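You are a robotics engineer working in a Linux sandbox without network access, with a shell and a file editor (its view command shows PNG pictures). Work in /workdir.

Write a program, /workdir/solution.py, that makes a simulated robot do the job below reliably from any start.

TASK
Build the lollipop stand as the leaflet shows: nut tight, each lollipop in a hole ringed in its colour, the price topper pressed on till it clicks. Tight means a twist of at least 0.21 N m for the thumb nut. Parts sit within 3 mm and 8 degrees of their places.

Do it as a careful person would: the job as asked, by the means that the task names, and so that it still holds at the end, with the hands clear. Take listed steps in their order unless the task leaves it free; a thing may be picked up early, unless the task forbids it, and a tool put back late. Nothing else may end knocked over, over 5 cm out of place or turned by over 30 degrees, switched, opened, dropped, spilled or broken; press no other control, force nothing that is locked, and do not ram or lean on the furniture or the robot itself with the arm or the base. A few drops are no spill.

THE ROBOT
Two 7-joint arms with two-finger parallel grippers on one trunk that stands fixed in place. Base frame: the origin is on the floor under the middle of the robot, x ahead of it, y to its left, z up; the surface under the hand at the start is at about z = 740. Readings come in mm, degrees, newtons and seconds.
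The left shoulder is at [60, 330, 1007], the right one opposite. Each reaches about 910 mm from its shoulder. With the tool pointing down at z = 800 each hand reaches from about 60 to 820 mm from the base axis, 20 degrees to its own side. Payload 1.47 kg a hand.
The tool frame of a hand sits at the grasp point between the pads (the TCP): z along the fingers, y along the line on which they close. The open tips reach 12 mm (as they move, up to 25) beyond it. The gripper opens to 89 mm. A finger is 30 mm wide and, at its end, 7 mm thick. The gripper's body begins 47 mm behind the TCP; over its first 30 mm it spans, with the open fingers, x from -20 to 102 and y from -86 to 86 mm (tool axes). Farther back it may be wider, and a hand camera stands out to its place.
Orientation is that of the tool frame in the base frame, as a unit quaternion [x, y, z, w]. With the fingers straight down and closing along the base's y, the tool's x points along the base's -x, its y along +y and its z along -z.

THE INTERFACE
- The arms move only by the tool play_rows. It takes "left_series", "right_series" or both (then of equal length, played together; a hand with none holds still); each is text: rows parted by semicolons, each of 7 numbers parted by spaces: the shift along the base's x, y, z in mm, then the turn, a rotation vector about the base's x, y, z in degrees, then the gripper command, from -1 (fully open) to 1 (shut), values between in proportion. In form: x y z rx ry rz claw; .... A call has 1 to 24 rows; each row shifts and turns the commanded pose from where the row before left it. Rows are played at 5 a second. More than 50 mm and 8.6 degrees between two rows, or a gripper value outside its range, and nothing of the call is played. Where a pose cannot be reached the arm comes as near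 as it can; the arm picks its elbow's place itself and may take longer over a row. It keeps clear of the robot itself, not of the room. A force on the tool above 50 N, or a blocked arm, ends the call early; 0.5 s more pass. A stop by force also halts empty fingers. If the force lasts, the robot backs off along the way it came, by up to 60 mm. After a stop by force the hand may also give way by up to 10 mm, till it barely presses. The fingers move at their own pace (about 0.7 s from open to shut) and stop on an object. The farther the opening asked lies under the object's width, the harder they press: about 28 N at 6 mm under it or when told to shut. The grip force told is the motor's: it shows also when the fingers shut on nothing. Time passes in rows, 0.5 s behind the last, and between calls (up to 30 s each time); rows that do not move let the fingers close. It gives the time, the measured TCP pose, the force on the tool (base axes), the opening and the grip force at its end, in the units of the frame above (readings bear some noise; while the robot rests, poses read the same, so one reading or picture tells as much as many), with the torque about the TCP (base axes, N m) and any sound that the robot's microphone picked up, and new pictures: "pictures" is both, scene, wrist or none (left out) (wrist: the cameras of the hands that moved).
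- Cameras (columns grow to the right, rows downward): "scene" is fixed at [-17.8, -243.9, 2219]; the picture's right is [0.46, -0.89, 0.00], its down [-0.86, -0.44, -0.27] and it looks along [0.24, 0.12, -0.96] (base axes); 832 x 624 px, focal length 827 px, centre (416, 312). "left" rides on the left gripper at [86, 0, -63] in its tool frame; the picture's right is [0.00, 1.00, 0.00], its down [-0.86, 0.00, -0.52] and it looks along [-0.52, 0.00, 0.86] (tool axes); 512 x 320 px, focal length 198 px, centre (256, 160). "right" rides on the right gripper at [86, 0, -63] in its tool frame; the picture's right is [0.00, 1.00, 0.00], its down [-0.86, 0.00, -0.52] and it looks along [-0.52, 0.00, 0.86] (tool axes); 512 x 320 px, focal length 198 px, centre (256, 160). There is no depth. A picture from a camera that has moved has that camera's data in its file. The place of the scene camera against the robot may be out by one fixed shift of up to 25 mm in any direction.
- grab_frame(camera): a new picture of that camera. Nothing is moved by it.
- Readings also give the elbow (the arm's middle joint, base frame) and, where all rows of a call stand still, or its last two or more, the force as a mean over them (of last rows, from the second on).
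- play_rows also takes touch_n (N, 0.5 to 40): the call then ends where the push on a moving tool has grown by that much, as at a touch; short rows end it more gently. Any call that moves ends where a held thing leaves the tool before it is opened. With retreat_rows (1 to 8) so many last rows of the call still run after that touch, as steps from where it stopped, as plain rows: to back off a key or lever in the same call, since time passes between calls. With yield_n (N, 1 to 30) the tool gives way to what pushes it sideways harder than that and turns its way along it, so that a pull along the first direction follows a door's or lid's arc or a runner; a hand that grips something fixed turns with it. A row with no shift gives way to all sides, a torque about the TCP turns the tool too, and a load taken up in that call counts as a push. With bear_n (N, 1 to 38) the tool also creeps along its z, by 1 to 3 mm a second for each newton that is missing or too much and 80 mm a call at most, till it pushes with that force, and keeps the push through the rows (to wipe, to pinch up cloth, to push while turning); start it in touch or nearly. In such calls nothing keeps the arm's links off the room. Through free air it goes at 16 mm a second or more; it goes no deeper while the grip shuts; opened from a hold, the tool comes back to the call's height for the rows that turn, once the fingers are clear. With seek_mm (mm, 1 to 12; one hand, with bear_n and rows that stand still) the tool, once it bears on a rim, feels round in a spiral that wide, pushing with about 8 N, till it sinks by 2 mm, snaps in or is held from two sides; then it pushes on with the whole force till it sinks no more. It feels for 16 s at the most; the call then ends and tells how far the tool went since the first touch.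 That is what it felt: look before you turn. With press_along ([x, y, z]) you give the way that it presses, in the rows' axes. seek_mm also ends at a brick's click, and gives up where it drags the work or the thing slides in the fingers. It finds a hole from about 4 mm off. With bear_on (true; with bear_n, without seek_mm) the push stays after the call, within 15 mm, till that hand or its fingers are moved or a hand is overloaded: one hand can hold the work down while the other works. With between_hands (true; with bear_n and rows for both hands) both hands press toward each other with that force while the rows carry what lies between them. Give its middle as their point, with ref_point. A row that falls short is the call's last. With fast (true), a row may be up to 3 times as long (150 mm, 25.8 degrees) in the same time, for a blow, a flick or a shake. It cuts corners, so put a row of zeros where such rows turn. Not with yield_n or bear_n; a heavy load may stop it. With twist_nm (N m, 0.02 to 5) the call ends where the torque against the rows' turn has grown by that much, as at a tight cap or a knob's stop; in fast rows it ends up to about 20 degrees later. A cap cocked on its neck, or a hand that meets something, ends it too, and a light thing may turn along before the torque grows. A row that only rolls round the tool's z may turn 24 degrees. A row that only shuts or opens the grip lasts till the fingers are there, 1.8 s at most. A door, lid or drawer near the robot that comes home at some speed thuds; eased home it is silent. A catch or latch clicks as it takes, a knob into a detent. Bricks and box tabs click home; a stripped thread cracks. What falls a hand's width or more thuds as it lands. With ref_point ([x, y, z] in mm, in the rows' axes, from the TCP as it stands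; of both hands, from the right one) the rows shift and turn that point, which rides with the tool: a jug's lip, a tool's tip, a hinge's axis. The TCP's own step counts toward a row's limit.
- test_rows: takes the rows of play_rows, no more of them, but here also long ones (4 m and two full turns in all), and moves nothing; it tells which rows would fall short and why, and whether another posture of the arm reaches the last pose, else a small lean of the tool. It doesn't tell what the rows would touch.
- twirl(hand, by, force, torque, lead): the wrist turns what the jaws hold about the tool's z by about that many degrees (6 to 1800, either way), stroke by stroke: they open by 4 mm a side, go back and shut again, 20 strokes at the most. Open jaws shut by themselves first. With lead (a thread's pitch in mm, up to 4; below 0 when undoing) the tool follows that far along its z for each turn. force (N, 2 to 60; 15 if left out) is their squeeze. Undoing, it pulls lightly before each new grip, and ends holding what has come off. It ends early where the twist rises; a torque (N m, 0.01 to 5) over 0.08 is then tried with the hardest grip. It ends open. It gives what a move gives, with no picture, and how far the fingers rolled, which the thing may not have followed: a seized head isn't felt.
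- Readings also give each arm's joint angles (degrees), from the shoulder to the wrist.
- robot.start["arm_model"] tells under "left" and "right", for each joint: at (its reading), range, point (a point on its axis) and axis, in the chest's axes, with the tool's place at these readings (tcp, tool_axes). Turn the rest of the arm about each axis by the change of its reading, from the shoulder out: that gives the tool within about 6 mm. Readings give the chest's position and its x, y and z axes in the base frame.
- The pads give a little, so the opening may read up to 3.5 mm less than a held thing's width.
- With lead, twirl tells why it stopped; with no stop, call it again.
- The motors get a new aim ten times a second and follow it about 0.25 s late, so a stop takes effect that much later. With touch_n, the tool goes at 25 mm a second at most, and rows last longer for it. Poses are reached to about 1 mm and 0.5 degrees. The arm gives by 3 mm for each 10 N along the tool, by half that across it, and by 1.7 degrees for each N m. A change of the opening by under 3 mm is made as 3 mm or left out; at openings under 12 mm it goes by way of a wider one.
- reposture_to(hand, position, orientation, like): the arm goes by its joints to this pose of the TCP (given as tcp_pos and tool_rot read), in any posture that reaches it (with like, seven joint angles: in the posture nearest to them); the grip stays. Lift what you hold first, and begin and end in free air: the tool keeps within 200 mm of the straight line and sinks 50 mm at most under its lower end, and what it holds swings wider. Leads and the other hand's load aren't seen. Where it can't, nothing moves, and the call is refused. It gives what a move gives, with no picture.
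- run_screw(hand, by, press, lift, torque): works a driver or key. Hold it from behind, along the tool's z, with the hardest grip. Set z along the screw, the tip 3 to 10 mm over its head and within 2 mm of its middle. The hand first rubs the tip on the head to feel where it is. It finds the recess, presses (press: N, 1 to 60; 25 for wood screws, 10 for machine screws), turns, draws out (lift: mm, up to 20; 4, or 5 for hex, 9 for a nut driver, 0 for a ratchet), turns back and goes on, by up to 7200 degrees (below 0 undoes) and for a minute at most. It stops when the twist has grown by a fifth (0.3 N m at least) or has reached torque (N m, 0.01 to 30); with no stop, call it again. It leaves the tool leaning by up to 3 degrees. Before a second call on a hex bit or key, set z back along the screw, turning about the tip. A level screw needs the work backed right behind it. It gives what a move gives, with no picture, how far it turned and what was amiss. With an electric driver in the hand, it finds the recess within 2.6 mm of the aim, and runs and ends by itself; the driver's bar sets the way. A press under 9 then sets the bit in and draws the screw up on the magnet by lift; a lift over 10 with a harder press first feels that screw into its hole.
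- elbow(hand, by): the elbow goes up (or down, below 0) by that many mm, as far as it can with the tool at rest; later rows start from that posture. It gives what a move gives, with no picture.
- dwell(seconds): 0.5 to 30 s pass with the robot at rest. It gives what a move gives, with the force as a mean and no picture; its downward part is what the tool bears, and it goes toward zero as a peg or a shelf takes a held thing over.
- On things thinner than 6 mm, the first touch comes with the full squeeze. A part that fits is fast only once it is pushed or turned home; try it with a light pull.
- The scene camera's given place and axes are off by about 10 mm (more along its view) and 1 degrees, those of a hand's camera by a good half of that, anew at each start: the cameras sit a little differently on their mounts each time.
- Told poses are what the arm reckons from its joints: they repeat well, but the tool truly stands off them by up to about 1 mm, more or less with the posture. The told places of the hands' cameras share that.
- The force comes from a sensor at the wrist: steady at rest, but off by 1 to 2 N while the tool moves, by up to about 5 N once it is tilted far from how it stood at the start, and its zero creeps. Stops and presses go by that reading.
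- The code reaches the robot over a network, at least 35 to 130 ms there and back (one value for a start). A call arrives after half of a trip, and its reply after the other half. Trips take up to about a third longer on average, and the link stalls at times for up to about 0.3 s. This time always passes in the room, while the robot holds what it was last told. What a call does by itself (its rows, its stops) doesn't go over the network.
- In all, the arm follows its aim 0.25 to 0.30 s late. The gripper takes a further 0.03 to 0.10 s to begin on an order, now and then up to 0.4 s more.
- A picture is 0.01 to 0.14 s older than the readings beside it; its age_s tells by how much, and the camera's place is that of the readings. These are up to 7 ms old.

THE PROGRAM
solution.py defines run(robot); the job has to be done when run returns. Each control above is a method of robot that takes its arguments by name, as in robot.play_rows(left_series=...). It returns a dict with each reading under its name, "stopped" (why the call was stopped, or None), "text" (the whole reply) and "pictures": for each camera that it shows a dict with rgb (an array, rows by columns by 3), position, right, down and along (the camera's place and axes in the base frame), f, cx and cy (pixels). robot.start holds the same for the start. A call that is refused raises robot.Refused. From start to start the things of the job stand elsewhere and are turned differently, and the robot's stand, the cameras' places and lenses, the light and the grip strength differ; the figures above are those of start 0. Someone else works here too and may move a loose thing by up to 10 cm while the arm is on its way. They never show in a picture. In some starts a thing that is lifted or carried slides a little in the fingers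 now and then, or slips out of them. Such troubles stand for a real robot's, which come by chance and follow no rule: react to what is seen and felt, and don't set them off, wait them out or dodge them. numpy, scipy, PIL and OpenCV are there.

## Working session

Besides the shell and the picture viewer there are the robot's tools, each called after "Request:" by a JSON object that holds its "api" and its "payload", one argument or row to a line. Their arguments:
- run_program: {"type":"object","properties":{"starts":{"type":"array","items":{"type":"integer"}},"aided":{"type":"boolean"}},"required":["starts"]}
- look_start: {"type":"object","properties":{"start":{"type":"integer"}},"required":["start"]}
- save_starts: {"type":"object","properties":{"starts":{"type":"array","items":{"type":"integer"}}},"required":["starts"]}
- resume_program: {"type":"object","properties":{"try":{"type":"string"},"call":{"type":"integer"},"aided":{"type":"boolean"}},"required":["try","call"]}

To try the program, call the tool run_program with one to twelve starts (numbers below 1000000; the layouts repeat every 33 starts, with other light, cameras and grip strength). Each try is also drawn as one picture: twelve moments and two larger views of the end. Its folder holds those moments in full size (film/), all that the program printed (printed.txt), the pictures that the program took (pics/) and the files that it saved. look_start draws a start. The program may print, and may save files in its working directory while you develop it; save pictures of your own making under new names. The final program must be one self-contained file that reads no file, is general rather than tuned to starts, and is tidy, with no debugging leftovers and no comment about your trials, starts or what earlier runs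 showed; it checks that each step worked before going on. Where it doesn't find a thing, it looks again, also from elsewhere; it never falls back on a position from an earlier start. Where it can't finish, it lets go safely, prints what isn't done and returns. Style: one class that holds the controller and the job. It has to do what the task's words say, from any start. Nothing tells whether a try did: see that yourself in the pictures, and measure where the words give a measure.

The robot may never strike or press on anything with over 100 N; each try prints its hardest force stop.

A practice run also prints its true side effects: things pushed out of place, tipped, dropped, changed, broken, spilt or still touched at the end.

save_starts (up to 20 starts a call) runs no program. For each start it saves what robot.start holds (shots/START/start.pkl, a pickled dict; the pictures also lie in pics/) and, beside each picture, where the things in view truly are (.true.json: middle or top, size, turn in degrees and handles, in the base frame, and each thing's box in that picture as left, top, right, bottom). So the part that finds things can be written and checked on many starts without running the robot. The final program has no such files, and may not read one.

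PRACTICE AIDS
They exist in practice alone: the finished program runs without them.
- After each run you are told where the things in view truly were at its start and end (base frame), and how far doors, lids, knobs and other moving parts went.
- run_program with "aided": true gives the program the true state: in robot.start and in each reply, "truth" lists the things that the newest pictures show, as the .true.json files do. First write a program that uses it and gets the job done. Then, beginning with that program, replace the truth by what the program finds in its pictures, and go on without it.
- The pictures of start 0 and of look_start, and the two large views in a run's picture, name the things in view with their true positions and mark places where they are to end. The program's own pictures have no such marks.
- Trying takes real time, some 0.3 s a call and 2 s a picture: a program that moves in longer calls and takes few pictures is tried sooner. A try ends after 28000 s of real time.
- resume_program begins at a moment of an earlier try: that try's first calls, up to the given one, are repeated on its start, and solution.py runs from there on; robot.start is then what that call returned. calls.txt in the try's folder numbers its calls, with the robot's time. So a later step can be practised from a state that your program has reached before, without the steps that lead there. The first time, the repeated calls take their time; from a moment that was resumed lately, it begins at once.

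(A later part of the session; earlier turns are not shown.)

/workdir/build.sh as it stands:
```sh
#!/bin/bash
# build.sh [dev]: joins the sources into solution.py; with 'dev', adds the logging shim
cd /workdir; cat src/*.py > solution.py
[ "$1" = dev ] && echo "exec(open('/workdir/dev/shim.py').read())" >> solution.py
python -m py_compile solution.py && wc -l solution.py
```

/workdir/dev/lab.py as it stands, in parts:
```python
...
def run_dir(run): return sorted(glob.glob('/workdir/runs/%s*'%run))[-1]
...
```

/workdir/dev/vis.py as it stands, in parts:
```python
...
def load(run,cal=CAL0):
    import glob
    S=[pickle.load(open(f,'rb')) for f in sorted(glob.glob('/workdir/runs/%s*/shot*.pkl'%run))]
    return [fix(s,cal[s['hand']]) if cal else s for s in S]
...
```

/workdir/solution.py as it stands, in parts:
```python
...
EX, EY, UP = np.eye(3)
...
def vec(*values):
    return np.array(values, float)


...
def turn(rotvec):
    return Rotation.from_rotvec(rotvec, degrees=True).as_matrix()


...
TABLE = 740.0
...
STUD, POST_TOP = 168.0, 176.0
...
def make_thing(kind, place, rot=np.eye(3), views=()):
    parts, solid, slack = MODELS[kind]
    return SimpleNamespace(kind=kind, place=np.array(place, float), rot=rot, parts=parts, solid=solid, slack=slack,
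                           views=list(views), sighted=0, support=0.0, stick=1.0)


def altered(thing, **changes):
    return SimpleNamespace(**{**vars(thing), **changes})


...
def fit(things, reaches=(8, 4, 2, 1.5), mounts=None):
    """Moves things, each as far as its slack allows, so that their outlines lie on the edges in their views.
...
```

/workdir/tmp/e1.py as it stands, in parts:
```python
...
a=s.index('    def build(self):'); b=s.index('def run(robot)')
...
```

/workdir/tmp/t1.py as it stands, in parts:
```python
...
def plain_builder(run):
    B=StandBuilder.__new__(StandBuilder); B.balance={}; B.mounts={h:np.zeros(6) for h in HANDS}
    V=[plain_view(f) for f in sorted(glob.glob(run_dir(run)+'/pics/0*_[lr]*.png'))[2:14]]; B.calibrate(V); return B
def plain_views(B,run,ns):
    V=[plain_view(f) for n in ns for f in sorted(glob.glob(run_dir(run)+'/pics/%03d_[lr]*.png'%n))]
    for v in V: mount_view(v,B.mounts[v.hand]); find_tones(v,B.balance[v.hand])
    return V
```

Request:
{"api": "run_program", "payload": {
  "starts": [78,79,81,82,83,85,86,87,88,89,90,94]
}}

```text
start 78: the program ran to its end; ended at 1234 s after 676 calls; force stops 0; side effects: none; picture: runs/034_start78/film.png
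truly, at the start (base frame, mm): stand foot middle [569.0, 62.0, 828.0], turned -76.0 degrees; large tier middle [574.0, 278.0, 761.0], turned 88.0 degrees; small tier middle [767.0, 401.0, 759.0], turned -133.0 degrees; spacer middle [644.0, 469.0, 751.0], turned -43.0 degrees; spacer middle [674.0, 548.0, 751.0], turned -91.0 degrees; collar middle [362.0, 70.0, 744.0], turned -150.0 degrees; red lollipop middle [556.0, -446.0, 750.0], turned -11.0 degrees; red lollipop middle [405.0, -68.0, 748.0], turned 166.0 degrees; red lollipop middle [405.0, -150.0, 748.0], turned -19.0 degrees; red lollipop middle [613.0, -192.0, 748.0], turned 73.0 degrees; green lollipop middle [415.0, -481.0, 748.0], turned 171.0 degrees; green lollipop middle [593.0, -34.0, 754.0], turned 1.0 degrees; green lollipop middle [511.0, -83.0, 748.0], turned -174.0 degrees; green lollipop middle [643.0, -252.0, 748.0], turned -109.0 degrees; yellow lollipop middle [675.0, -138.0, 748.0], turned 25.0 degrees; yellow lollipop middle [590.0, -116.0, 748.0], turned 134.0 degrees
truly, at the end (base frame, mm): stand foot middle [569.0, 62.0, 828.0], turned -76.0 degrees; large tier middle [569.0, 61.0, 799.0], turned 103.0 degrees; small tier middle [569.0, 61.0, 861.0], turned -165.0 degrees; collar middle [569.0, 61.0, 884.0], turned -149.0 degrees; red lollipop middle [647.0, 83.0, 829.0], turned 108.0 degrees; red lollipop middle [548.0, 138.0, 829.0], turned -166.0 degrees; red lollipop middle [493.0, 47.0, 829.0], turned -60.0 degrees; red lollipop middle [587.0, -13.0, 829.0], turned 15.0 degrees; green lollipop middle [635.0, 20.0, 829.0], turned 61.0 degrees; green lollipop middle [529.0, -4.0, 829.0], turned -32.0 degrees; green lollipop middle [610.0, 129.0, 829.0], turned 153.0 degrees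; green lollipop middle [499.0, 103.0, 829.0], turned 89.0 degrees; yellow lollipop middle [588.0, 100.0, 893.0], turned 31.0 degrees; yellow lollipop middle [549.0, 21.0, 893.0], turned 30.0 degrees; yellow lollipop middle [606.0, 41.0, 893.0], turned -62.0 degrees; yellow lollipop middle [532.0, 87.0, 893.0], turned 116.0 degrees
The stand is built.

start 79: the program ran to its end; ended at 1340 s after 729 calls; force stops 0; side effects: none; picture: runs/034_start79/film.png
truly, at the start (base frame, mm): stand foot middle [593.0, -77.0, 828.0], turned -154.0 degrees; large tier middle [545.0, 179.0, 761.0], turned -89.0 degrees; small tier middle [794.0, 295.0, 759.0], turned -158.0 degrees; spacer middle [366.0, 239.0, 751.0], turned 57.0 degrees; spacer middle [606.0, 421.0, 751.0], turned 51.0 degrees; collar middle [435.0, 330.0, 744.0], turned 101.0 degrees; red lollipop middle [354.0, -512.0, 748.0], turned -84.0 degrees; red lollipop middle [747.0, -478.0, 748.0], turned -48.0 degrees; red lollipop middle [371.0, -309.0, 748.0], turned 138.0 degrees; red lollipop middle [615.0, -517.0, 748.0], turned 134.0 degrees; green lollipop middle [461.0, -330.0, 748.0], turned -119.0 degrees; green lollipop middle [548.0, -210.0, 748.0], turned 69.0 degrees; green lollipop middle [290.0, -369.0, 746.0], turned 103.0 degrees; green lollipop middle [423.0, -178.0, 748.0], turned 1.0 degrees; yellow lollipop middle [350.0, -95.0, 748.0], turned -82.0 degrees; yellow lollipop middle [646.0, -546.0, 748.0], turned 63.0 degrees
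truly, at the end (base frame, mm): large tier middle [593.0, -77.0, 799.0], turned -66.0 degrees; small tier middle [593.0, -77.0, 861.0], turned -155.0 degrees; collar middle [592.0, -77.0, 884.0], turned 101.0 degrees; red lollipop middle [624.0, -147.0, 829.0], turned 33.0 degrees; red lollipop middle [661.0, -42.0, 829.0], turned 109.0 degrees; red lollipop middle [523.0, -110.0, 829.0], turned -62.0 degrees; red lollipop middle [561.0, -7.0, 829.0], turned 25.0 degrees; green lollipop middle [620.0, -3.0, 829.0], turned 155.0 degrees; green lollipop middle [519.0, -46.0, 829.0], turned -125.0 degrees; green lollipop middle [568.0, -150.0, 829.0], turned -50.0 degrees; green lollipop middle [665.0, -103.0, 829.0], turned 58.0 degrees; yellow lollipop middle [578.0, -113.0, 893.0], turned 12.0 degrees; yellow lollipop middle [556.0, -60.0, 893.0], turned -44.0 degrees; yellow lollipop middle [605.0, -35.0, 893.0], turned 45.0 degrees; yellow lollipop middle [631.0, -91.0, 893.0], turned 17.0 degrees; thumb nut middle [592.0, -77.0, 896.0], turned -6.0 degrees
The stand is built.

start 81: the program ran to its end; ended at 1319 s after 694 calls; force stops 0; side effects: none; picture: runs/034_start81/film.png
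truly, at the start (base frame, mm): stand foot middle [497.0, -27.0, 828.0], turned -64.0 degrees; large tier middle [592.0, 197.0, 761.0], turned 97.0 degrees; small tier middle [644.0, 424.0, 759.0], turned 173.0 degrees; spacer middle [813.0, 365.0, 751.0], turned 134.0 degrees; spacer middle [387.0, 347.0, 751.0], turned -98.0 degrees; collar middle [365.0, 82.0, 744.0], turned -118.0 degrees; red lollipop middle [571.0, -449.0, 748.0], turned 49.0 degrees; red lollipop middle [391.0, -403.0, 748.0], turned -77.0 degrees; red lollipop middle [753.0, -237.0, 748.0], turned -108.0 degrees; red lollipop middle [657.0, -246.0, 748.0], turned -71.0 degrees; green lollipop middle [498.0, -425.0, 748.0], turned 28.0 degrees; green lollipop middle [702.0, -205.0, 748.0], turned -96.0 degrees; green lollipop middle [448.0, -471.0, 748.0], turned 152.0 degrees; green lollipop middle [438.0, -176.0, 748.0], turned 81.0 degrees; yellow lollipop middle [678.0, -64.0, 748.0], turned -112.0 degrees; yellow lollipop middle [510.0, -239.0, 748.0], turned 41.0 degrees
truly, at the end (base frame, mm): stand foot middle [497.0, -27.0, 828.0], turned -64.0 degrees; large tier middle [497.0, -27.0, 799.0], turned 114.0 degrees; small tier middle [497.0, -27.0, 861.0], turned -157.0 degrees; collar middle [497.0, -28.0, 884.0], turned -119.0 degrees; red lollipop middle [567.0, 7.0, 829.0], turned 105.0 degrees; red lollipop middle [465.0, 43.0, 829.0], turned -164.0 degrees; red lollipop middle [530.0, -99.0, 829.0], turned 9.0 degrees; red lollipop middle [428.0, -61.0, 829.0], turned -61.0 degrees; green lollipop middle [571.0, -53.0, 829.0], turned 59.0 degrees; green lollipop middle [525.0, 46.0, 829.0], turned 149.0 degrees; green lollipop middle [471.0, -102.0, 829.0], turned -30.0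 degrees; green lollipop middle [424.0, -1.0, 829.0], turned -133.0 degrees; yellow lollipop middle [538.0, -41.0, 893.0], turned -36.0 degrees; yellow lollipop middle [460.0, -9.0, 893.0], turned -48.0 degrees; yellow lollipop middle [485.0, -65.0, 893.0], turned -45.0 degrees; yellow lollipop middle [510.0, 13.0, 893.0], turned 46.0 degrees
The stand is built.

start 82: the program ran to its end; ended at 1235 s after 651 calls; force stops 0; side effects: none; picture: runs/034_start82/film.png
truly, at the start (base frame, mm): stand foot middle [521.0, 18.0, 828.0], turned -174.0 degrees; large tier middle [508.0, 256.0, 761.0], turned -91.0 degrees; small tier middle [449.0, 443.0, 759.0], turned -110.0 degrees; spacer middle [664.0, 384.0, 751.0], turned 97.0 degrees; spacer middle [669.0, 327.0, 751.0], turned 61.0 degrees; collar middle [375.0, 56.0, 744.0], turned -93.0 degrees; red lollipop middle [458.0, -104.0, 748.0], turned 32.0 degrees; red lollipop middle [346.0, -292.0, 748.0], turned -171.0 degrees; red lollipop middle [432.0, -553.0, 748.0], turned 85.0 degrees; red lollipop middle [311.0, -567.0, 748.0], turned 169.0 degrees; green lollipop middle [308.0, -166.0, 748.0], turned -16.0 degrees; green lollipop middle [516.0, -121.0, 748.0], turned 73.0 degrees; green lollipop middle [250.0, -245.0, 748.0], turned 46.0 degrees; green lollipop middle [371.0, -392.0, 767.0], turned 10.0 degrees; yellow lollipop middle [415.0, -491.0, 765.0], turned -30.0 degrees; yellow lollipop middle [633.0, -209.0, 748.0], turned -23.0 degrees
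truly, at the end (base frame, mm): stand foot middle [521.0, 18.0, 828.0], turned -173.0 degrees; large tier middle [522.0, 18.0, 799.0], turned -83.0 degrees; small tier middle [521.0, 18.0, 861.0], turned -83.0 degrees; collar middle [521.0, 19.0, 884.0], turned -94.0 degrees; red lollipop middle [445.0, 9.0, 829.0], turned -87.0 degrees; red lollipop middle [512.0, 101.0, 829.0], turned -180.0 degrees; red lollipop middle [531.0, -58.0, 829.0], turned 2.0 degrees; red lollipop middle [598.0, 27.0, 829.0], turned 96.0 degrees; green lollipop middle [574.0, 83.0, 829.0], turned 135.0 degrees; green lollipop middle [461.0, 66.0, 829.0], turned -152.0 degrees; green lollipop middle [582.0, -33.0, 829.0], turned 65.0 degrees; green lollipop middle [475.0, -43.0, 829.0], turned 20.0 degrees; yellow lollipop middle [545.0, 53.0, 893.0], turned 140.0 degrees; yellow lollipop middle [498.0, -13.0, 893.0], turned -45.0 degrees; yellow lollipop middle [486.0, 42.0, 893.0], turned 106.0 degrees; yellow lollipop middle [556.0, -5.0, 893.0], turned -30.0 degrees
The stand is built.

start 83: the program ran to its end; ended at 1266 s after 695 calls; force stops 0; side effects: none; picture: runs/034_start83/film.png
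truly, at the start (base frame, mm): stand foot middle [431.0, 121.0, 828.0], turned -86.0 degrees; large tier middle [624.0, 253.0, 761.0], turned -93.0 degrees; small tier middle [608.0, 471.0, 759.0], turned -78.0 degrees; spacer middle [785.0, 430.0, 751.0], turned 137.0 degrees; spacer middle [418.0, 456.0, 751.0], turned 78.0 degrees; collar middle [371.0, 295.0, 744.0], turned 81.0 degrees; red lollipop middle [372.0, -22.0, 748.0], turned -135.0 degrees; red lollipop middle [561.0, 7.0, 748.0], turned 3.0 degrees; red lollipop middle [564.0, -406.0, 748.0], turned 69.0 degrees; red lollipop middle [696.0, -24.0, 748.0], turned 32.0 degrees; green lollipop middle [678.0, -208.0, 748.0], turned -168.0 degrees; green lollipop middle [453.0, -392.0, 748.0], turned 59.0 degrees; green lollipop middle [504.0, -176.0, 748.0], turned -127.0 degrees; green lollipop middle [716.0, 4.0, 748.0], turned -162.0 degrees; yellow lollipop middle [672.0, -93.0, 748.0], turned 39.0 degrees; yellow lollipop middle [382.0, -370.0, 748.0], turned 44.0 degrees
truly, at the end (base frame, mm): stand foot middle [431.0, 122.0, 828.0], turned -86.0 degrees; large tier middle [431.0, 122.0, 799.0], turned -87.0 degrees; small tier middle [431.0, 122.0, 861.0], turned -91.0 degrees; collar middle [431.0, 122.0, 884.0], turned -40.0 degrees; red lollipop middle [427.0, 198.0, 829.0], turned -177.0 degrees; red lollipop middle [435.0, 45.0, 829.0], turned -2.0 degrees; red lollipop middle [353.0, 118.0, 829.0], turned -71.0 degrees; red lollipop middle [508.0, 126.0, 829.0], turned 90.0 degrees; green lollipop middle [380.0, 64.0, 829.0], turned -55.0 degrees; green lollipop middle [374.0, 173.0, 829.0], turned -140.0 degrees; green lollipop middle [482.0, 179.0, 829.0], turned 137.0 degrees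; green lollipop middle [490.0, 69.0, 829.0], turned 58.0 degrees; yellow lollipop middle [460.0, 154.0, 893.0], turned 14.0 degrees; yellow lollipop middle [458.0, 94.0, 893.0], turned 44.0 degrees; yellow lollipop middle [399.0, 94.0, 893.0], turned 53.0 degrees; yellow lollipop middle [403.0, 154.0, 893.0], turned 120.0 degrees
The stand is built.

start 85: the program ran to its end; ended at 1241 s after 671 calls; force stops 0; side effects: none; picture: runs/034_start85/film.png
truly, at the start (base frame, mm): stand foot middle [499.0, 187.0, 828.0], turned -97.0 degrees; large tier middle [583.0, 396.0, 761.0], turned 97.0 degrees; small tier middle [450.0, 707.0, 759.0], turned -176.0 degrees; spacer middle [672.0, 533.0, 751.0], turned 81.0 degrees; spacer middle [428.0, 561.0, 751.0], turned 27.0 degrees; collar middle [405.0, 411.0, 744.0], turned 0.0 degrees; red lollipop middle [447.0, -78.0, 748.0], turned 176.0 degrees; red lollipop middle [445.0, 105.0, 748.0], turned 26.0 degrees; red lollipop middle [641.0, -91.0, 748.0], turned -88.0 degrees; red lollipop middle [551.0, -261.0, 748.0], turned -69.0 degrees; green lollipop middle [331.0, -172.0, 748.0], turned -10.0 degrees; green lollipop middle [697.0, -233.0, 748.0], turned 140.0 degrees; green lollipop middle [629.0, 111.0, 748.0], turned 88.0 degrees; green lollipop middle [340.0, -74.0, 748.0], turned 159.0 degrees; yellow lollipop middle [385.0, 15.0, 748.0], turned 5.0 degrees; yellow lollipop middle [288.0, -13.0, 748.0], turned 29.0 degrees
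truly, at the end (base frame, mm): stand foot middle [499.0, 187.0, 828.0], turned -97.0 degrees; large tier middle [498.0, 186.0, 799.0], turned 83.0 degrees; small tier middle [499.0, 187.0, 861.0], turned 168.0 degrees; collar middle [498.0, 186.0, 884.0], turned -83.0 degrees; red lollipop middle [505.0, 263.0, 829.0], turned 166.0 degrees; red lollipop middle [574.0, 174.0, 829.0], turned 76.0 degrees; red lollipop middle [489.0, 110.0, 829.0], turned -17.0 degrees; red lollipop middle [417.0, 194.0, 829.0], turned 117.0 degrees; green lollipop middle [452.0, 248.0, 829.0], turned -49.0 degrees; green lollipop middle [559.0, 237.0, 829.0], turned 119.0 degrees; green lollipop middle [438.0, 139.0, 829.0], turned -57.0 degrees; green lollipop middle [543.0, 124.0, 829.0], turned 45.0 degrees; yellow lollipop middle [534.0, 214.0, 893.0], turned -1.0 degrees; yellow lollipop middle [462.0, 167.0, 893.0], turned 33.0 degrees; yellow lollipop middle [518.0, 153.0, 893.0], turned 75.0 degrees; yellow lollipop middle [474.0, 220.0, 893.0], turned 113.0 degrees
The stand is built.

start 86: the program ran to its end; ended at 1281 s after 681 calls; force stops 0; side effects: none; picture: runs/034_start86/film.png
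truly, at the start (base frame, mm): stand foot middle [408.0, -49.0, 828.0], turned 179.0 degrees; large tier middle [525.0, 236.0, 761.0], turned -92.0 degrees; small tier middle [418.0, 531.0, 759.0], turned 170.0 degrees; spacer middle [671.0, 369.0, 751.0], turned -169.0 degrees; spacer middle [676.0, 246.0, 751.0], turned -29.0 degrees; collar middle [300.0, 146.0, 744.0], turned 107.0 degrees; red lollipop middle [390.0, -202.0, 748.0], turned -144.0 degrees; red lollipop middle [246.0, -501.0, 748.0], turned -172.0 degrees; red lollipop middle [705.0, -440.0, 748.0], turned -12.0 degrees; red lollipop middle [308.0, -522.0, 748.0], turned 169.0 degrees; green lollipop middle [357.0, -264.0, 748.0], turned 69.0 degrees; green lollipop middle [557.0, -252.0, 748.0], turned 163.0 degrees; green lollipop middle [678.0, -309.0, 748.0], turned 119.0 degrees; green lollipop middle [319.0, -222.0, 748.0], turned 157.0 degrees; yellow lollipop middle [572.0, -352.0, 748.0], turned -92.0 degrees; yellow lollipop middle [289.0, -152.0, 748.0], turned 164.0 degrees
truly, at the end (base frame, mm): stand foot middle [408.0, -49.0, 828.0], turned 179.0 degrees; large tier middle [408.0, -49.0, 799.0], turned -91.0 degrees; small tier middle [408.0, -49.0, 861.0], turned 178.0 degrees; collar middle [408.0, -50.0, 884.0], turned 106.0 degrees; red lollipop middle [488.0, -48.0, 829.0], turned 90.0 degrees; red lollipop middle [407.0, 29.0, 829.0], turned 174.0 degrees; red lollipop middle [328.0, -48.0, 829.0], turned -73.0 degrees; red lollipop middle [406.0, -126.0, 829.0], turned 3.0 degrees; green lollipop middle [469.0, 7.0, 829.0], turned 145.0 degrees; green lollipop middle [351.0, -107.0, 829.0], turned -42.0 degrees; green lollipop middle [466.0, -109.0, 829.0], turned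 47.0 degrees; green lollipop middle [355.0, 7.0, 829.0], turned -136.0 degrees; yellow lollipop middle [438.0, -17.0, 893.0], turned -90.0 degrees; yellow lollipop middle [378.0, -74.0, 893.0], turned 35.0 degrees; yellow lollipop middle [378.0, -18.0, 893.0], turned 108.0 degrees; yellow lollipop middle [435.0, -82.0, 893.0], turned 135.0 degrees
Setback: the fingers did not close on the nut.
The stand is built.

start 87: the program ran to its end; ended at 1353 s after 711 calls; force stops 1, the hardest at 50 N; side effects: none; picture: runs/034_start87/film.png
truly, at the start (base frame, mm): stand foot middle [419.0, 106.0, 828.0], turned 35.0 degrees; large tier middle [453.0, 399.0, 761.0], turned 5.0 degrees; small tier middle [363.0, 595.0, 759.0], turned -7.0 degrees; spacer middle [593.0, 474.0, 751.0], turned 84.0 degrees; spacer middle [604.0, 362.0, 751.0], turned -9.0 degrees; collar middle [620.0, 253.0, 744.0], turned 66.0 degrees; red lollipop middle [311.0, -156.0, 748.0], turned 117.0 degrees; red lollipop middle [501.0, -307.0, 748.0], turned -61.0 degrees; red lollipop middle [639.0, -55.0, 748.0], turned -53.0 degrees; red lollipop middle [711.0, -260.0, 748.0], turned -41.0 degrees; green lollipop middle [480.0, -153.0, 748.0], turned 94.0 degrees; green lollipop middle [291.0, -218.0, 748.0], turned -17.0 degrees; green lollipop middle [419.0, -27.0, 748.0], turned -80.0 degrees; green lollipop middle [672.0, -133.0, 748.0], turned -180.0 degrees; yellow lollipop middle [313.0, -72.0, 748.0], turned -10.0 degrees; yellow lollipop middle [362.0, -326.0, 748.0], turned -117.0 degrees
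truly, at the end (base frame, mm): stand foot middle [419.0, 107.0, 828.0], turned 35.0 degrees; large tier middle [419.0, 107.0, 799.0], turned 35.0 degrees; small tier middle [419.0, 107.0, 861.0], turned 31.0 degrees; collar middle [419.0, 107.0, 884.0], turned 11.0 degrees; red lollipop middle [374.0, 169.0, 829.0], turned -142.0 degrees; red lollipop middle [463.0, 44.0, 829.0], turned 50.0 degrees; red lollipop middle [483.0, 152.0, 829.0], turned 121.0 degrees; red lollipop middle [355.0, 62.0, 829.0], turned -44.0 degrees; green lollipop middle [495.0, 96.0, 829.0], turned 75.0 degrees; green lollipop middle [406.0, 29.0, 829.0], turned -27.0 degrees; green lollipop middle [343.0, 120.0, 829.0], turned -100.0 degrees; green lollipop middle [429.0, 185.0, 829.0], turned 164.0 degrees; yellow lollipop middle [375.0, 114.0, 893.0], turned 134.0 degrees; yellow lollipop middle [412.0, 68.0, 893.0], turned -46.0 degrees; yellow lollipop middle [426.0, 149.0, 893.0], turned 60.0 degrees; yellow lollipop middle [457.0, 100.0, 893.0], turned 148.0 degrees
Setback: the collar has slipped out of the left hand.
The stand is built.

start 88: the program ran to its end; ended at 1349 s after 720 calls; force stops 0; side effects: none; picture: runs/034_start88/film.png
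truly, at the start (base frame, mm): stand foot middle [504.0, 84.0, 828.0], turned 144.0 degrees; large tier middle [550.0, 312.0, 761.0], turned 173.0 degrees; small tier middle [334.0, 404.0, 759.0], turned -11.0 degrees; spacer middle [378.0, 570.0, 751.0], turned 24.0 degrees; spacer middle [462.0, 499.0, 751.0], turned 170.0 degrees; collar middle [354.0, 187.0, 744.0], turned -26.0 degrees; red lollipop middle [509.0, -44.0, 748.0], turned 65.0 degrees; red lollipop middle [348.0, -261.0, 748.0], turned 123.0 degrees; red lollipop middle [431.0, -267.0, 748.0], turned 101.0 degrees; red lollipop middle [248.0, -416.0, 748.0], turned 175.0 degrees; green lollipop middle [345.0, -182.0, 748.0], turned -165.0 degrees; green lollipop middle [446.0, -42.0, 748.0], turned -36.0 degrees; green lollipop middle [613.0, -138.0, 748.0], turned -59.0 degrees; green lollipop middle [657.0, -409.0, 748.0], turned -39.0 degrees; yellow lollipop middle [431.0, -434.0, 748.0], turned -115.0 degrees; yellow lollipop middle [265.0, -218.0, 748.0], turned -160.0 degrees
truly, at the end (base frame, mm): stand foot middle [504.0, 85.0, 828.0], turned 144.0 degrees; large tier middle [505.0, 85.0, 799.0], turned 144.0 degrees; small tier middle [505.0, 84.0, 861.0], turned -36.0 degrees; collar middle [505.0, 84.0, 884.0], turned -27.0 degrees; red lollipop middle [548.0, 148.0, 829.0], turned 110.0 degrees; red lollipop middle [569.0, 39.0, 829.0], turned 41.0 degrees; red lollipop middle [457.0, 20.0, 829.0], turned -46.0 degrees; red lollipop middle [438.0, 130.0, 829.0], turned 72.0 degrees; green lollipop middle [494.0, 161.0, 829.0], turned -165.0 degrees; green lollipop middle [581.0, 93.0, 829.0], turned 90.0 degrees; green lollipop middle [428.0, 73.0, 829.0], turned -104.0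 degrees; green lollipop middle [518.0, 9.0, 829.0], turned 5.0 degrees; yellow lollipop middle [466.0, 80.0, 893.0], turned -28.0 degrees; yellow lollipop middle [514.0, 45.0, 893.0], turned -45.0 degrees; yellow lollipop middle [547.0, 88.0, 893.0], turned -165.0 degrees; yellow lollipop middle [495.0, 128.0, 893.0], turned 62.0 degrees
Setback: the fingers met something on their way to the red.
The stand is built.

start 89: the program ran to its end; ended at 1389 s after 741 calls; force stops 0; side effects: none; picture: runs/034_start89/film.png
truly, at the start (base frame, mm): stand foot middle [437.0, 184.0, 828.0], turned -9.0 degrees; large tier middle [577.0, 389.0, 761.0], turned -91.0 degrees; small tier middle [432.0, 626.0, 759.0], turned 108.0 degrees; spacer middle [356.0, 417.0, 751.0], turned -173.0 degrees; spacer middle [702.0, 294.0, 751.0], turned 88.0 degrees; collar middle [651.0, 536.0, 744.0], turned -159.0 degrees; red lollipop middle [309.0, -276.0, 748.0], turned 45.0 degrees; red lollipop middle [393.0, 50.0, 748.0], turned 68.0 degrees; red lollipop middle [652.0, 24.0, 748.0], turned -149.0 degrees; red lollipop middle [594.0, -154.0, 748.0], turned -108.0 degrees; green lollipop middle [433.0, -338.0, 748.0], turned 29.0 degrees; green lollipop middle [421.0, -6.0, 748.0], turned -49.0 degrees; green lollipop middle [732.0, -109.0, 748.0], turned -124.0 degrees; green lollipop middle [465.0, 38.0, 748.0], turned 62.0 degrees; yellow lollipop middle [594.0, 0.0, 748.0], turned -130.0 degrees; yellow lollipop middle [592.0, -331.0, 748.0], turned 142.0 degrees
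truly, at the end (base frame, mm): stand foot middle [438.0, 183.0, 828.0], turned -8.0 degrees; large tier middle [438.0, 182.0, 799.0], turned -99.0 degrees; small tier middle [438.0, 183.0, 861.0], turned 77.0 degrees; collar middle [439.0, 182.0, 884.0], turned 153.0 degrees; red lollipop middle [515.0, 171.0, 829.0], turned 71.0 degrees; red lollipop middle [428.0, 106.0, 829.0], turned -37.0 degrees; red lollipop middle [449.0, 259.0, 829.0], turned 154.0 degrees; red lollipop middle [362.0, 193.0, 829.0], turned -113.0 degrees; green lollipop middle [501.0, 229.0, 829.0], turned 120.0 degrees; green lollipop middle [395.0, 246.0, 829.0], turned -144.0 degrees; green lollipop middle [485.0, 119.0, 829.0], turned 23.0 degrees; green lollipop middle [376.0, 138.0, 829.0], turned -67.0 degrees; yellow lollipop middle [412.0, 218.0, 893.0], turned 91.0 degrees; yellow lollipop middle [458.0, 145.0, 893.0], turned 10.0 degrees; yellow lollipop middle [405.0, 163.0, 893.0], turned -14.0 degrees; yellow lollipop middle [475.0, 209.0, 893.0], turned 1.0 degrees
Setback: the spacer has slipped out of the left hand.
Setback: the yellow has slipped out of the left hand.
Setback: the yellow has slipped out of the left hand.
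Setback: the yellow has slipped out of the right hand.
The stand is built.

start 90: the program ran to its end; ended at 1376 s after 762 calls; force stops 0; side effects: none; picture: runs/034_start90/film.png
truly, at the start (base frame, mm): stand foot middle [553.0, 66.0, 828.0], turned 2.0 degrees; large tier middle [579.0, 293.0, 761.0], turned 0.0 degrees; small tier middle [393.0, 452.0, 759.0], turned -99.0 degrees; spacer middle [437.0, 189.0, 751.0], turned 52.0 degrees; spacer middle [573.0, 452.0, 751.0], turned -154.0 degrees; collar middle [358.0, 216.0, 744.0], turned 3.0 degrees; red lollipop middle [369.0, -427.0, 748.0], turned -103.0 degrees; red lollipop middle [683.0, -139.0, 748.0], turned -85.0 degrees; red lollipop middle [365.0, -263.0, 748.0], turned 140.0 degrees; red lollipop middle [747.0, -169.0, 748.0], turned 56.0 degrees; green lollipop middle [429.0, -67.0, 748.0], turned 4.0 degrees; green lollipop middle [328.0, -130.0, 748.0], turned 58.0 degrees; green lollipop middle [426.0, -202.0, 748.0], turned -116.0 degrees; green lollipop middle [671.0, -313.0, 767.0], turned 96.0 degrees; yellow lollipop middle [284.0, -39.0, 748.0], turned 163.0 degrees; yellow lollipop middle [578.0, -78.0, 748.0], turned 170.0 degrees
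truly, at the end (base frame, mm): stand foot middle [553.0, 66.0, 828.0], turned 1.0 degrees; large tier middle [553.0, 67.0, 799.0], turned -1.0 degrees; small tier middle [553.0, 66.0, 860.0], turned -93.0 degrees; collar middle [554.0, 66.0, 884.0], turned -2.0 degrees; red lollipop middle [552.0, -11.0, 829.0], turned 10.0 degrees; red lollipop middle [555.0, 143.0, 829.0], turned 179.0 degrees; red lollipop middle [476.0, 68.0, 829.0], turned -106.0 degrees; red lollipop middle [630.0, 65.0, 829.0], turned 92.0 degrees; green lollipop middle [496.0, 127.0, 829.0], turned -133.0 degrees; green lollipop middle [499.0, 13.0, 829.0], turned -48.0 degrees; green lollipop middle [607.0, 12.0, 829.0], turned 44.0 degrees; green lollipop middle [608.0, 120.0, 829.0], turned 131.0 degrees; yellow lollipop middle [582.0, 38.0, 893.0], turned 149.0 degrees; yellow lollipop middle [586.0, 91.0, 893.0], turned -166.0 degrees; yellow lollipop middle [527.0, 100.0, 893.0], turned -37.0 degrees; yellow lollipop middle [524.0, 41.0, 893.0], turned -39.0 degrees
Setback: the yellow lollipop does not go into its hole.
The stand is built.

start 94: the program ran to its end; ended at 1370 s after 705 calls; force stops 0; side effects: none; picture: runs/034_start94/film.png
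truly, at the start (base frame, mm): stand foot middle [418.0, 129.0, 828.0], turned 71.0 degrees; large tier middle [546.0, 421.0, 761.0], turned 90.0 degrees; small tier middle [333.0, 396.0, 759.0], turned -38.0 degrees; spacer middle [427.0, 707.0, 751.0], turned 115.0 degrees; spacer middle [517.0, 704.0, 751.0], turned 99.0 degrees; collar middle [443.0, 559.0, 744.0], turned 113.0 degrees; red lollipop middle [476.0, -251.0, 748.0], turned -74.0 degrees; red lollipop middle [631.0, -48.0, 748.0], turned -64.0 degrees; red lollipop middle [626.0, 71.0, 748.0], turned 126.0 degrees; red lollipop middle [255.0, -184.0, 748.0], turned 18.0 degrees; green lollipop middle [362.0, -312.0, 748.0], turned 158.0 degrees; green lollipop middle [557.0, -53.0, 748.0], turned 149.0 degrees; green lollipop middle [558.0, -264.0, 748.0], turned 76.0 degrees; green lollipop middle [653.0, -266.0, 748.0], turned -133.0 degrees; yellow lollipop middle [626.0, -11.0, 748.0], turned 122.0 degrees; yellow lollipop middle [303.0, -262.0, 748.0], turned 84.0 degrees
truly, at the end (base frame, mm): stand foot middle [418.0, 129.0, 828.0], turned 71.0 degrees; large tier middle [418.0, 129.0, 799.0], turned 71.0 degrees; small tier middle [418.0, 129.0, 861.0], turned -23.0 degrees; collar middle [418.0, 128.0, 884.0], turned -18.0 degrees; red lollipop middle [345.0, 154.0, 829.0], turned -120.0 degrees; red lollipop middle [443.0, 202.0, 829.0], turned 164.0 degrees; red lollipop middle [493.0, 107.0, 829.0], turned 72.0 degrees; red lollipop middle [393.0, 55.0, 829.0], turned -34.0 degrees; green lollipop middle [384.0, 198.0, 829.0], turned -149.0 degrees; green lollipop middle [492.0, 169.0, 829.0], turned 117.0 degrees; green lollipop middle [349.0, 96.0, 829.0], turned -61.0 degrees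; green lollipop middle [452.0, 61.0, 829.0], turned 27.0 degrees; yellow lollipop middle [377.0, 116.0, 893.0], turned 43.0 degrees; yellow lollipop middle [456.0, 148.0, 893.0], turned 11.0 degrees; yellow lollipop middle [431.0, 92.0, 893.0], turned 33.0 degrees; yellow lollipop middle [405.0, 172.0, 893.0], turned -36.0 degrees
Setback: the red has slipped out of the right hand.
The stand is built.
```

```bash
cd /workdir && ls runs/034_start87 runs/034_start87/film; ls runs/034_start87/pics | tail -8; cat runs/034_start87/printed.txt; cat > tmp/ends.py <<'EOF'
import glob,cv2,numpy as np,json,sys,re
feet={78:(569,62),79:(593,-77),81:(497,-27),82:(521,18),83:(431,122),85:(499,187),86:(408,-49),87:(419,107),88:(504,85),89:(438,183),90:(553,66),94:(418,129)}
ims=[]
for s,(x,y) in feet.items():
    d=f'/workdir/runs/034_start{s}'
    best=None
    for f in sorted(glob.glob(d+'/pics/*_[lr]*.png'),key=lambda f:int(f.split('/')[-1].split('_')[0]))[-12:]:
        p=json.load(open(f.replace('.png','.json'))); R=np.array([p['right'],p['down'],p['along']])
        l=R@(np.array([x,y,890])-p['position'])
        if l[2]<150: continue
        c=np.array([p['cx'],p['cy']])+p['f']*l[:2]/l[2]; r=p['f']*125/l[2]
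        sc=-max(abs(c[0]-256)+r-256,0)-max(abs(c[1]-140)+r-140,0)-abs(l[2]-260)/20
        if best is None or sc>best[0]: best=(sc,f,c,r)
    _,f,c,r=best; k=190/r
    im=cv2.warpAffine(cv2.imread(f),np.array([[k,0,190-k*c[0]],[0,k,190-k*c[1]]]),(380,380),flags=cv2.INTER_CUBIC)
    cv2.putText(im,str(s),(5,22),0,0.8,(255,255,255),2); ims.append(im)
cv2.imwrite('/workdir/tmp/a.png',np.vstack([np.hstack(ims[i:i+4]) for i in (0,4,8)]))
EOF
python tmp/ends.py
```

```text
runs/034_start87:
calls.txt
film
film.png
pics
printed.txt
solution.py

runs/034_start87/film:
00_0s.png
01_48s.png
02_86s.png
03_129s.png
04_185s.png
05_263s.png
06_456s.png
07_627s.png
08_867s.png
09_1016s.png
10_1191s.png
11_1353s.png
760_left.json
760_left.png
760_right.json
760_right.png
761_left.json
761_left.png
761_right.json
761_right.png
Setback: the collar has slipped out of the left hand.
The stand is built.
```

View /workdir/tmp/a.png

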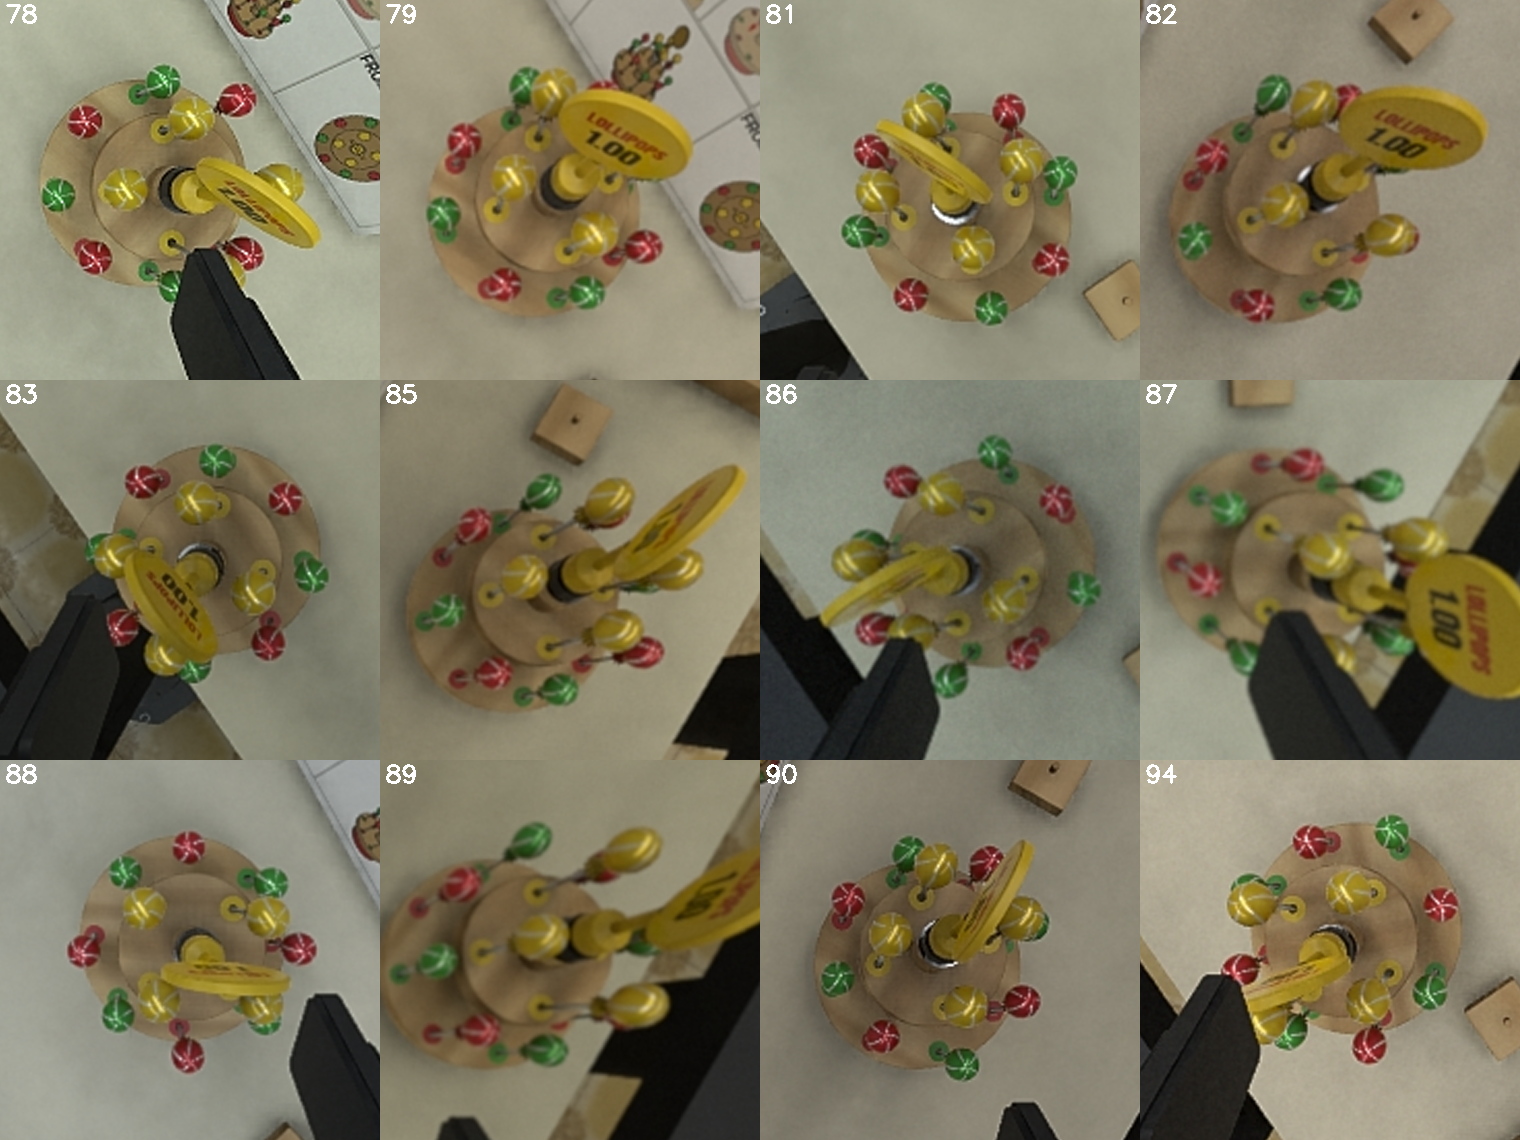

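```bash
cd /workdir && md5sum solution.py bak/solution_final_a.py && cat > tmp/t10.py <<'EOF'
exec(open('/workdir/tmp/t1.py').read())
feet={78:(569,62),79:(593,-77),81:(497,-27),82:(521,18),83:(431,122),85:(499,187),86:(408,-49),87:(419,107),88:(504,85),89:(438,183),90:(553,66),94:(418,129)}
for s,(x,y) in feet.items():
    run=f'034_start{s}'; B=plain_builder(run)
    ns=sorted({int(f.split('/')[-1].split('_')[0]) for f in glob.glob(run_dir(run)+'/pics/*_[lr]*.png')})[-6:]
    V=plain_views(B,run,ns)
    fits=[fit([altered(make_thing('topper',vec(x,y,TABLE+STUD+3),turn(a*UP),V),slack=vec(30,30,30,5,5,30))],(10,7,5,3,2)) for a in range(0,180,20)]
    t=max(fits,key=lambda t:t.support)
    print(s,'socket off seat',(t.place-vec(x,y,TABLE+STUD)).round(1),'tilt %.1f'%np.degrees(np.arccos(t.rot[2,2])),'support %.2f'%t.support)
EOF
python tmp/t10.py; grep -v 'play_rows\|test_rows\|elbow' runs/034_start87/calls.txt; ls runs/034_start87/pics/*.png | sed 's/.*\///; s/.png//' | head -70 | tr '\n' ' '
```

```text
6dee93b3cd8fd271d2f8edf514c1b715  solution.py
6dee93b3cd8fd271d2f8edf514c1b715  bak/solution_final_a.py
78 socket off seat [-0.5 -0.8 -3.2] tilt 0.3 support 0.44
79 socket off seat [-0.6 -0.2 -2.5] tilt 0.8 support 0.51
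81 socket off seat [ 0.7 -0.8 -2.7] tilt 0.4 support 0.43
82 socket off seat [ 0.3 -0.2 -2.5] tilt 0.6 support 0.48
83 socket off seat [ 1.1  0.  -2.1] tilt 1.0 support 0.45
85 socket off seat [-0.4 -0.  -2.7] tilt 0.5 support 0.51
86 socket off seat [ 0.8 -0.7 -2.3] tilt 0.1 support 0.50
87 socket off seat [ 0.3  0.6 -1.1] tilt 1.2 support 0.44
88 socket off seat [ 0.8 -0.  -3.4] tilt 0.4 support 0.48
89 socket off seat [ 0.5  0.  -3.1] tilt 0.5 support 0.47
90 socket off seat [-0.3  1.5 -4.4] tilt 1.2 support 0.34
94 socket off seat [ 0.6  1.  -2.5] tilt 0.6 support 0.51
180 395.9 s twirl
181 456.0 s twirl
182 480.7 s twirl
183 494.0 s twirl
643 1238.5 s reposture_to
000_left 000_right 000_scene 003_left 003_right 004_left 004_right 005_left 005_right 007_left 007_right 008_left 008_right 010_left 010_right 017_left 019_left 022_left 024_left 029_left 032_left 034_left 038_left 054_left 067_left 070_left 078_left 089_left 092_left 094_left 096_left 099_left 114_left 124_left 128_left 138_left 149_left 152_left 165_left 165_right 167_left 167_right 168_left 168_right 169_left 169_right 170_left 170_right 171_left 171_right 177_left 185_left 194_left 198_left 207_left 221_left 225_right 238_left 238_right 249_left 250_left 256_left 260_right 274_left 274_right 286_left 287_left 293_left 298_right 300_right 
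```

```bash
cd /workdir && cat > solution.py <<'EOF'
def run(robot):
    print(robot.start["text"])
EOF
sed -n 172,186p runs/034_start87/calls.txt; sed -i "s/^feet=.*/feet={93:(569,110),92:(394,3),80:(488,81),91:(508,79),69:(597,-23),77:(434,199)}/; s/034_start/032_start/" tmp/t10.py && python tmp/t10.py
```

```text
172 322.2 s test_rows
173 322.6 s test_rows
174 325.4 s play_rows
175 326.4 s play_rows
176 327.4 s play_rows
177 328.9 s play_rows
178 334.9 s play_rows
179 336.0 s play_rows
180 395.9 s twirl
181 456.0 s twirl
182 480.7 s twirl
183 494.0 s twirl
184 495.2 s play_rows
185 497.8 s test_rows
186 502.1 s play_rows
93 socket off seat [-0.7 -0.4 -2.8] tilt 0.3 support 0.46
92 socket off seat [ 1.4  0.4 -3.3] tilt 1.0 support 0.54
80 socket off seat [ 0.6  0.4 -2.8] tilt 0.3 support 0.49
91 socket off seat [-0.   0.2 -2.5] tilt 0.7 support 0.44
69 socket off seat [-0.1  0.2 -2.5] tilt 0.3 support 0.52
77 socket off seat [ 1.   1.6 -2. ] tilt 0.7 support 0.45
```

Request:
{"api": "resume_program", "payload": {
  "try": "034_start87",
  "call": 182
}}

```text
start 87: the program ran to its end; ended at 481 s after 0 calls; force stops 1, the hardest at 50 N; side effects: lolly nut is still touched; picture: runs/035_start87/film.png
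truly, at the start (base frame, mm): stand foot middle [419.0, 106.0, 828.0], turned 35.0 degrees; large tier middle [453.0, 399.0, 761.0], turned 5.0 degrees; small tier middle [363.0, 595.0, 759.0], turned -7.0 degrees; spacer middle [593.0, 474.0, 751.0], turned 84.0 degrees; spacer middle [604.0, 362.0, 751.0], turned -9.0 degrees; collar middle [620.0, 253.0, 744.0], turned 66.0 degrees; red lollipop middle [311.0, -156.0, 748.0], turned 117.0 degrees; red lollipop middle [501.0, -307.0, 748.0], turned -61.0 degrees; red lollipop middle [639.0, -55.0, 748.0], turned -53.0 degrees; red lollipop middle [711.0, -260.0, 748.0], turned -41.0 degrees; green lollipop middle [480.0, -153.0, 748.0], turned 94.0 degrees; green lollipop middle [291.0, -218.0, 748.0], turned -17.0 degrees; green lollipop middle [419.0, -27.0, 748.0], turned -80.0 degrees; green lollipop middle [672.0, -133.0, 748.0], turned -180.0 degrees; yellow lollipop middle [313.0, -72.0, 748.0], turned -10.0 degrees; yellow lollipop middle [362.0, -326.0, 748.0], turned -117.0 degrees
truly, at the end (base frame, mm): stand foot middle [419.0, 107.0, 828.0], turned 35.0 degrees; large tier middle [419.0, 107.0, 799.0], turned 35.0 degrees; small tier middle [419.0, 107.0, 861.0], turned 31.0 degrees; spacer middle [418.0, 107.0, 831.0], turned 78.0 degrees; spacer middle [419.0, 107.0, 767.0], turned -10.0 degrees; collar middle [419.0, 108.0, 884.0], turned 11.0 degrees; red lollipop middle [311.0, -156.0, 748.0], turned 117.0 degrees; red lollipop middle [501.0, -307.0, 748.0], turned -61.0 degrees; red lollipop middle [639.0, -55.0, 748.0], turned -53.0 degrees; red lollipop middle [711.0, -260.0, 748.0], turned -41.0 degrees; green lollipop middle [480.0, -153.0, 748.0], turned 94.0 degrees; green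 lollipop middle [291.0, -218.0, 748.0], turned -17.0 degrees; green lollipop middle [419.0, -27.0, 748.0], turned -80.0 degrees; green lollipop middle [672.0, -133.0, 748.0], turned -180.0 degrees; yellow lollipop middle [313.0, -72.0, 748.0], turned -10.0 degrees; yellow lollipop middle [362.0, -326.0, 748.0], turned -117.0 degrees
t: 480.7
left_tcp_pos: [418.9, 106.9, 914.0]
left_tool_rot: [0.755, -0.656, 0.003, 0.002]
left_ft_force: [-0.2, 0.5, 0.9]
left_moment: [-0.07, 0.13, -0.02]
left_finger_gap: 29.2
left_gripper_force: 27.6
left_joint angles: [17.8, -5.5, 13.7, 132.2, 2.1, 53.0, -51.8]
left_elbow: [78.1, 311.0, 1303.9]
right_tcp_pos: [310.8, -560.8, 1041.3]
right_tool_rot: [0.954, -0.301, 0.0, -0.001]
right_ft_force: [-0.6, 0.4, 0.2]
right_moment: [-0.05, -0.08, 0.0]
right_finger_gap: 88.8
right_gripper_force: 0.0
right_joint angles: [-16.7, -29.2, -20.6, 130.2, -10.0, 77.7, 2.3]
right_elbow: [-41.0, -318.8, 1287.0]
chest position: [0.1, -0.1, 1007.0]
chest axes: [[1.0, 0.0, 0.0], [0.0, 1.0, 0.0], [0.0, 0.0, 1.0]]
stops so far: 1, the hardest at 50 N
stopped: the force on the tool passed its limit at 50 N (the readings are from after the stop); the commanded pose is now the measured one
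fingers rolled: 257.0
strokes: 3
```

Request:
{"api": "resume_program", "payload": {
  "try": "034_start87",
  "call": 183
}}

```text
start 87: the program ran to its end; ended at 494 s after 0 calls; force stops 1, the hardest at 50 N; side effects: none; picture: runs/036_start87/film.png
truly, at the start (base frame, mm): stand foot middle [419.0, 106.0, 828.0], turned 35.0 degrees; large tier middle [453.0, 399.0, 761.0], turned 5.0 degrees; small tier middle [363.0, 595.0, 759.0], turned -7.0 degrees; spacer middle [593.0, 474.0, 751.0], turned 84.0 degrees; spacer middle [604.0, 362.0, 751.0], turned -9.0 degrees; collar middle [620.0, 253.0, 744.0], turned 66.0 degrees; red lollipop middle [311.0, -156.0, 748.0], turned 117.0 degrees; red lollipop middle [501.0, -307.0, 748.0], turned -61.0 degrees; red lollipop middle [639.0, -55.0, 748.0], turned -53.0 degrees; red lollipop middle [711.0, -260.0, 748.0], turned -41.0 degrees; green lollipop middle [480.0, -153.0, 748.0], turned 94.0 degrees; green lollipop middle [291.0, -218.0, 748.0], turned -17.0 degrees; green lollipop middle [419.0, -27.0, 748.0], turned -80.0 degrees; green lollipop middle [672.0, -133.0, 748.0], turned -180.0 degrees; yellow lollipop middle [313.0, -72.0, 748.0], turned -10.0 degrees; yellow lollipop middle [362.0, -326.0, 748.0], turned -117.0 degrees
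truly, at the end (base frame, mm): stand foot middle [419.0, 107.0, 828.0], turned 35.0 degrees; large tier middle [418.0, 107.0, 799.0], turned 35.0 degrees; small tier middle [419.0, 107.0, 861.0], turned 31.0 degrees; collar middle [419.0, 107.0, 884.0], turned 11.0 degrees; red lollipop middle [311.0, -156.0, 748.0], turned 117.0 degrees; red lollipop middle [501.0, -307.0, 748.0], turned -61.0 degrees; red lollipop middle [639.0, -55.0, 748.0], turned -53.0 degrees; red lollipop middle [711.0, -260.0, 748.0], turned -41.0 degrees; green lollipop middle [480.0, -153.0, 748.0], turned 94.0 degrees; green lollipop middle [291.0, -218.0, 748.0], turned -17.0 degrees; green lollipop middle [419.0, -27.0, 748.0], turned -80.0 degrees; green lollipop middle [672.0, -133.0, 748.0], turned -180.0 degrees; yellow lollipop middle [313.0, -72.0, 748.0], turned -10.0 degrees; yellow lollipop middle [362.0, -326.0, 748.0], turned -117.0 degrees; yellow lollipop middle [665.0, 53.0, 748.0], turned 89.0 degrees; yellow lollipop middle [655.0, 23.0, 748.0], turned -114.0 degrees
t: 494.0
left_tcp_pos: [418.9, 107.3, 913.9]
left_tool_rot: [0.817, -0.577, 0.001, 0.007]
left_ft_force: [0.1, 0.4, 0.5]
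left_mean force: [0.22, 0.33, 0.49]
left_moment: [-0.06, 0.02, 0.0]
left_finger_gap: 44.0
left_gripper_force: 0.1
left_joint angles: [17.3, -5.4, 13.9, 132.0, 2.6, 53.2, -40.9]
left_elbow: [78.1, 311.0, 1304.0]
right_tcp_pos: [310.6, -560.9, 1041.3]
right_tool_rot: [0.954, -0.301, 0.0, -0.001]
right_ft_force: [-0.4, 0.0, 0.1]
right_mean force: [-0.68, 0.19, 0.14]
right_moment: [0.0, -0.06, 0.0]
right_finger_gap: 88.8
right_gripper_force: 0.0
right_joint angles: [-16.7, -29.2, -20.6, 130.2, -10.1, 77.7, 2.3]
right_elbow: [-41.0, -319.2, 1286.9]
chest position: [0.1, -0.1, 1007.0]
chest axes: [[1.0, 0.0, 0.0], [0.0, 1.0, 0.0], [0.0, 0.0, 1.0]]
stops so far: 1, the hardest at 50 N
fingers rolled: 40.0
strokes: 2
stopped: the twist at the wrist rose to the torque asked for
```

```bash
cd /workdir && ./build.sh && md5sum solution.py
```

```text
2186 solution.py
6dee93b3cd8fd271d2f8edf514c1b715  solution.py
```

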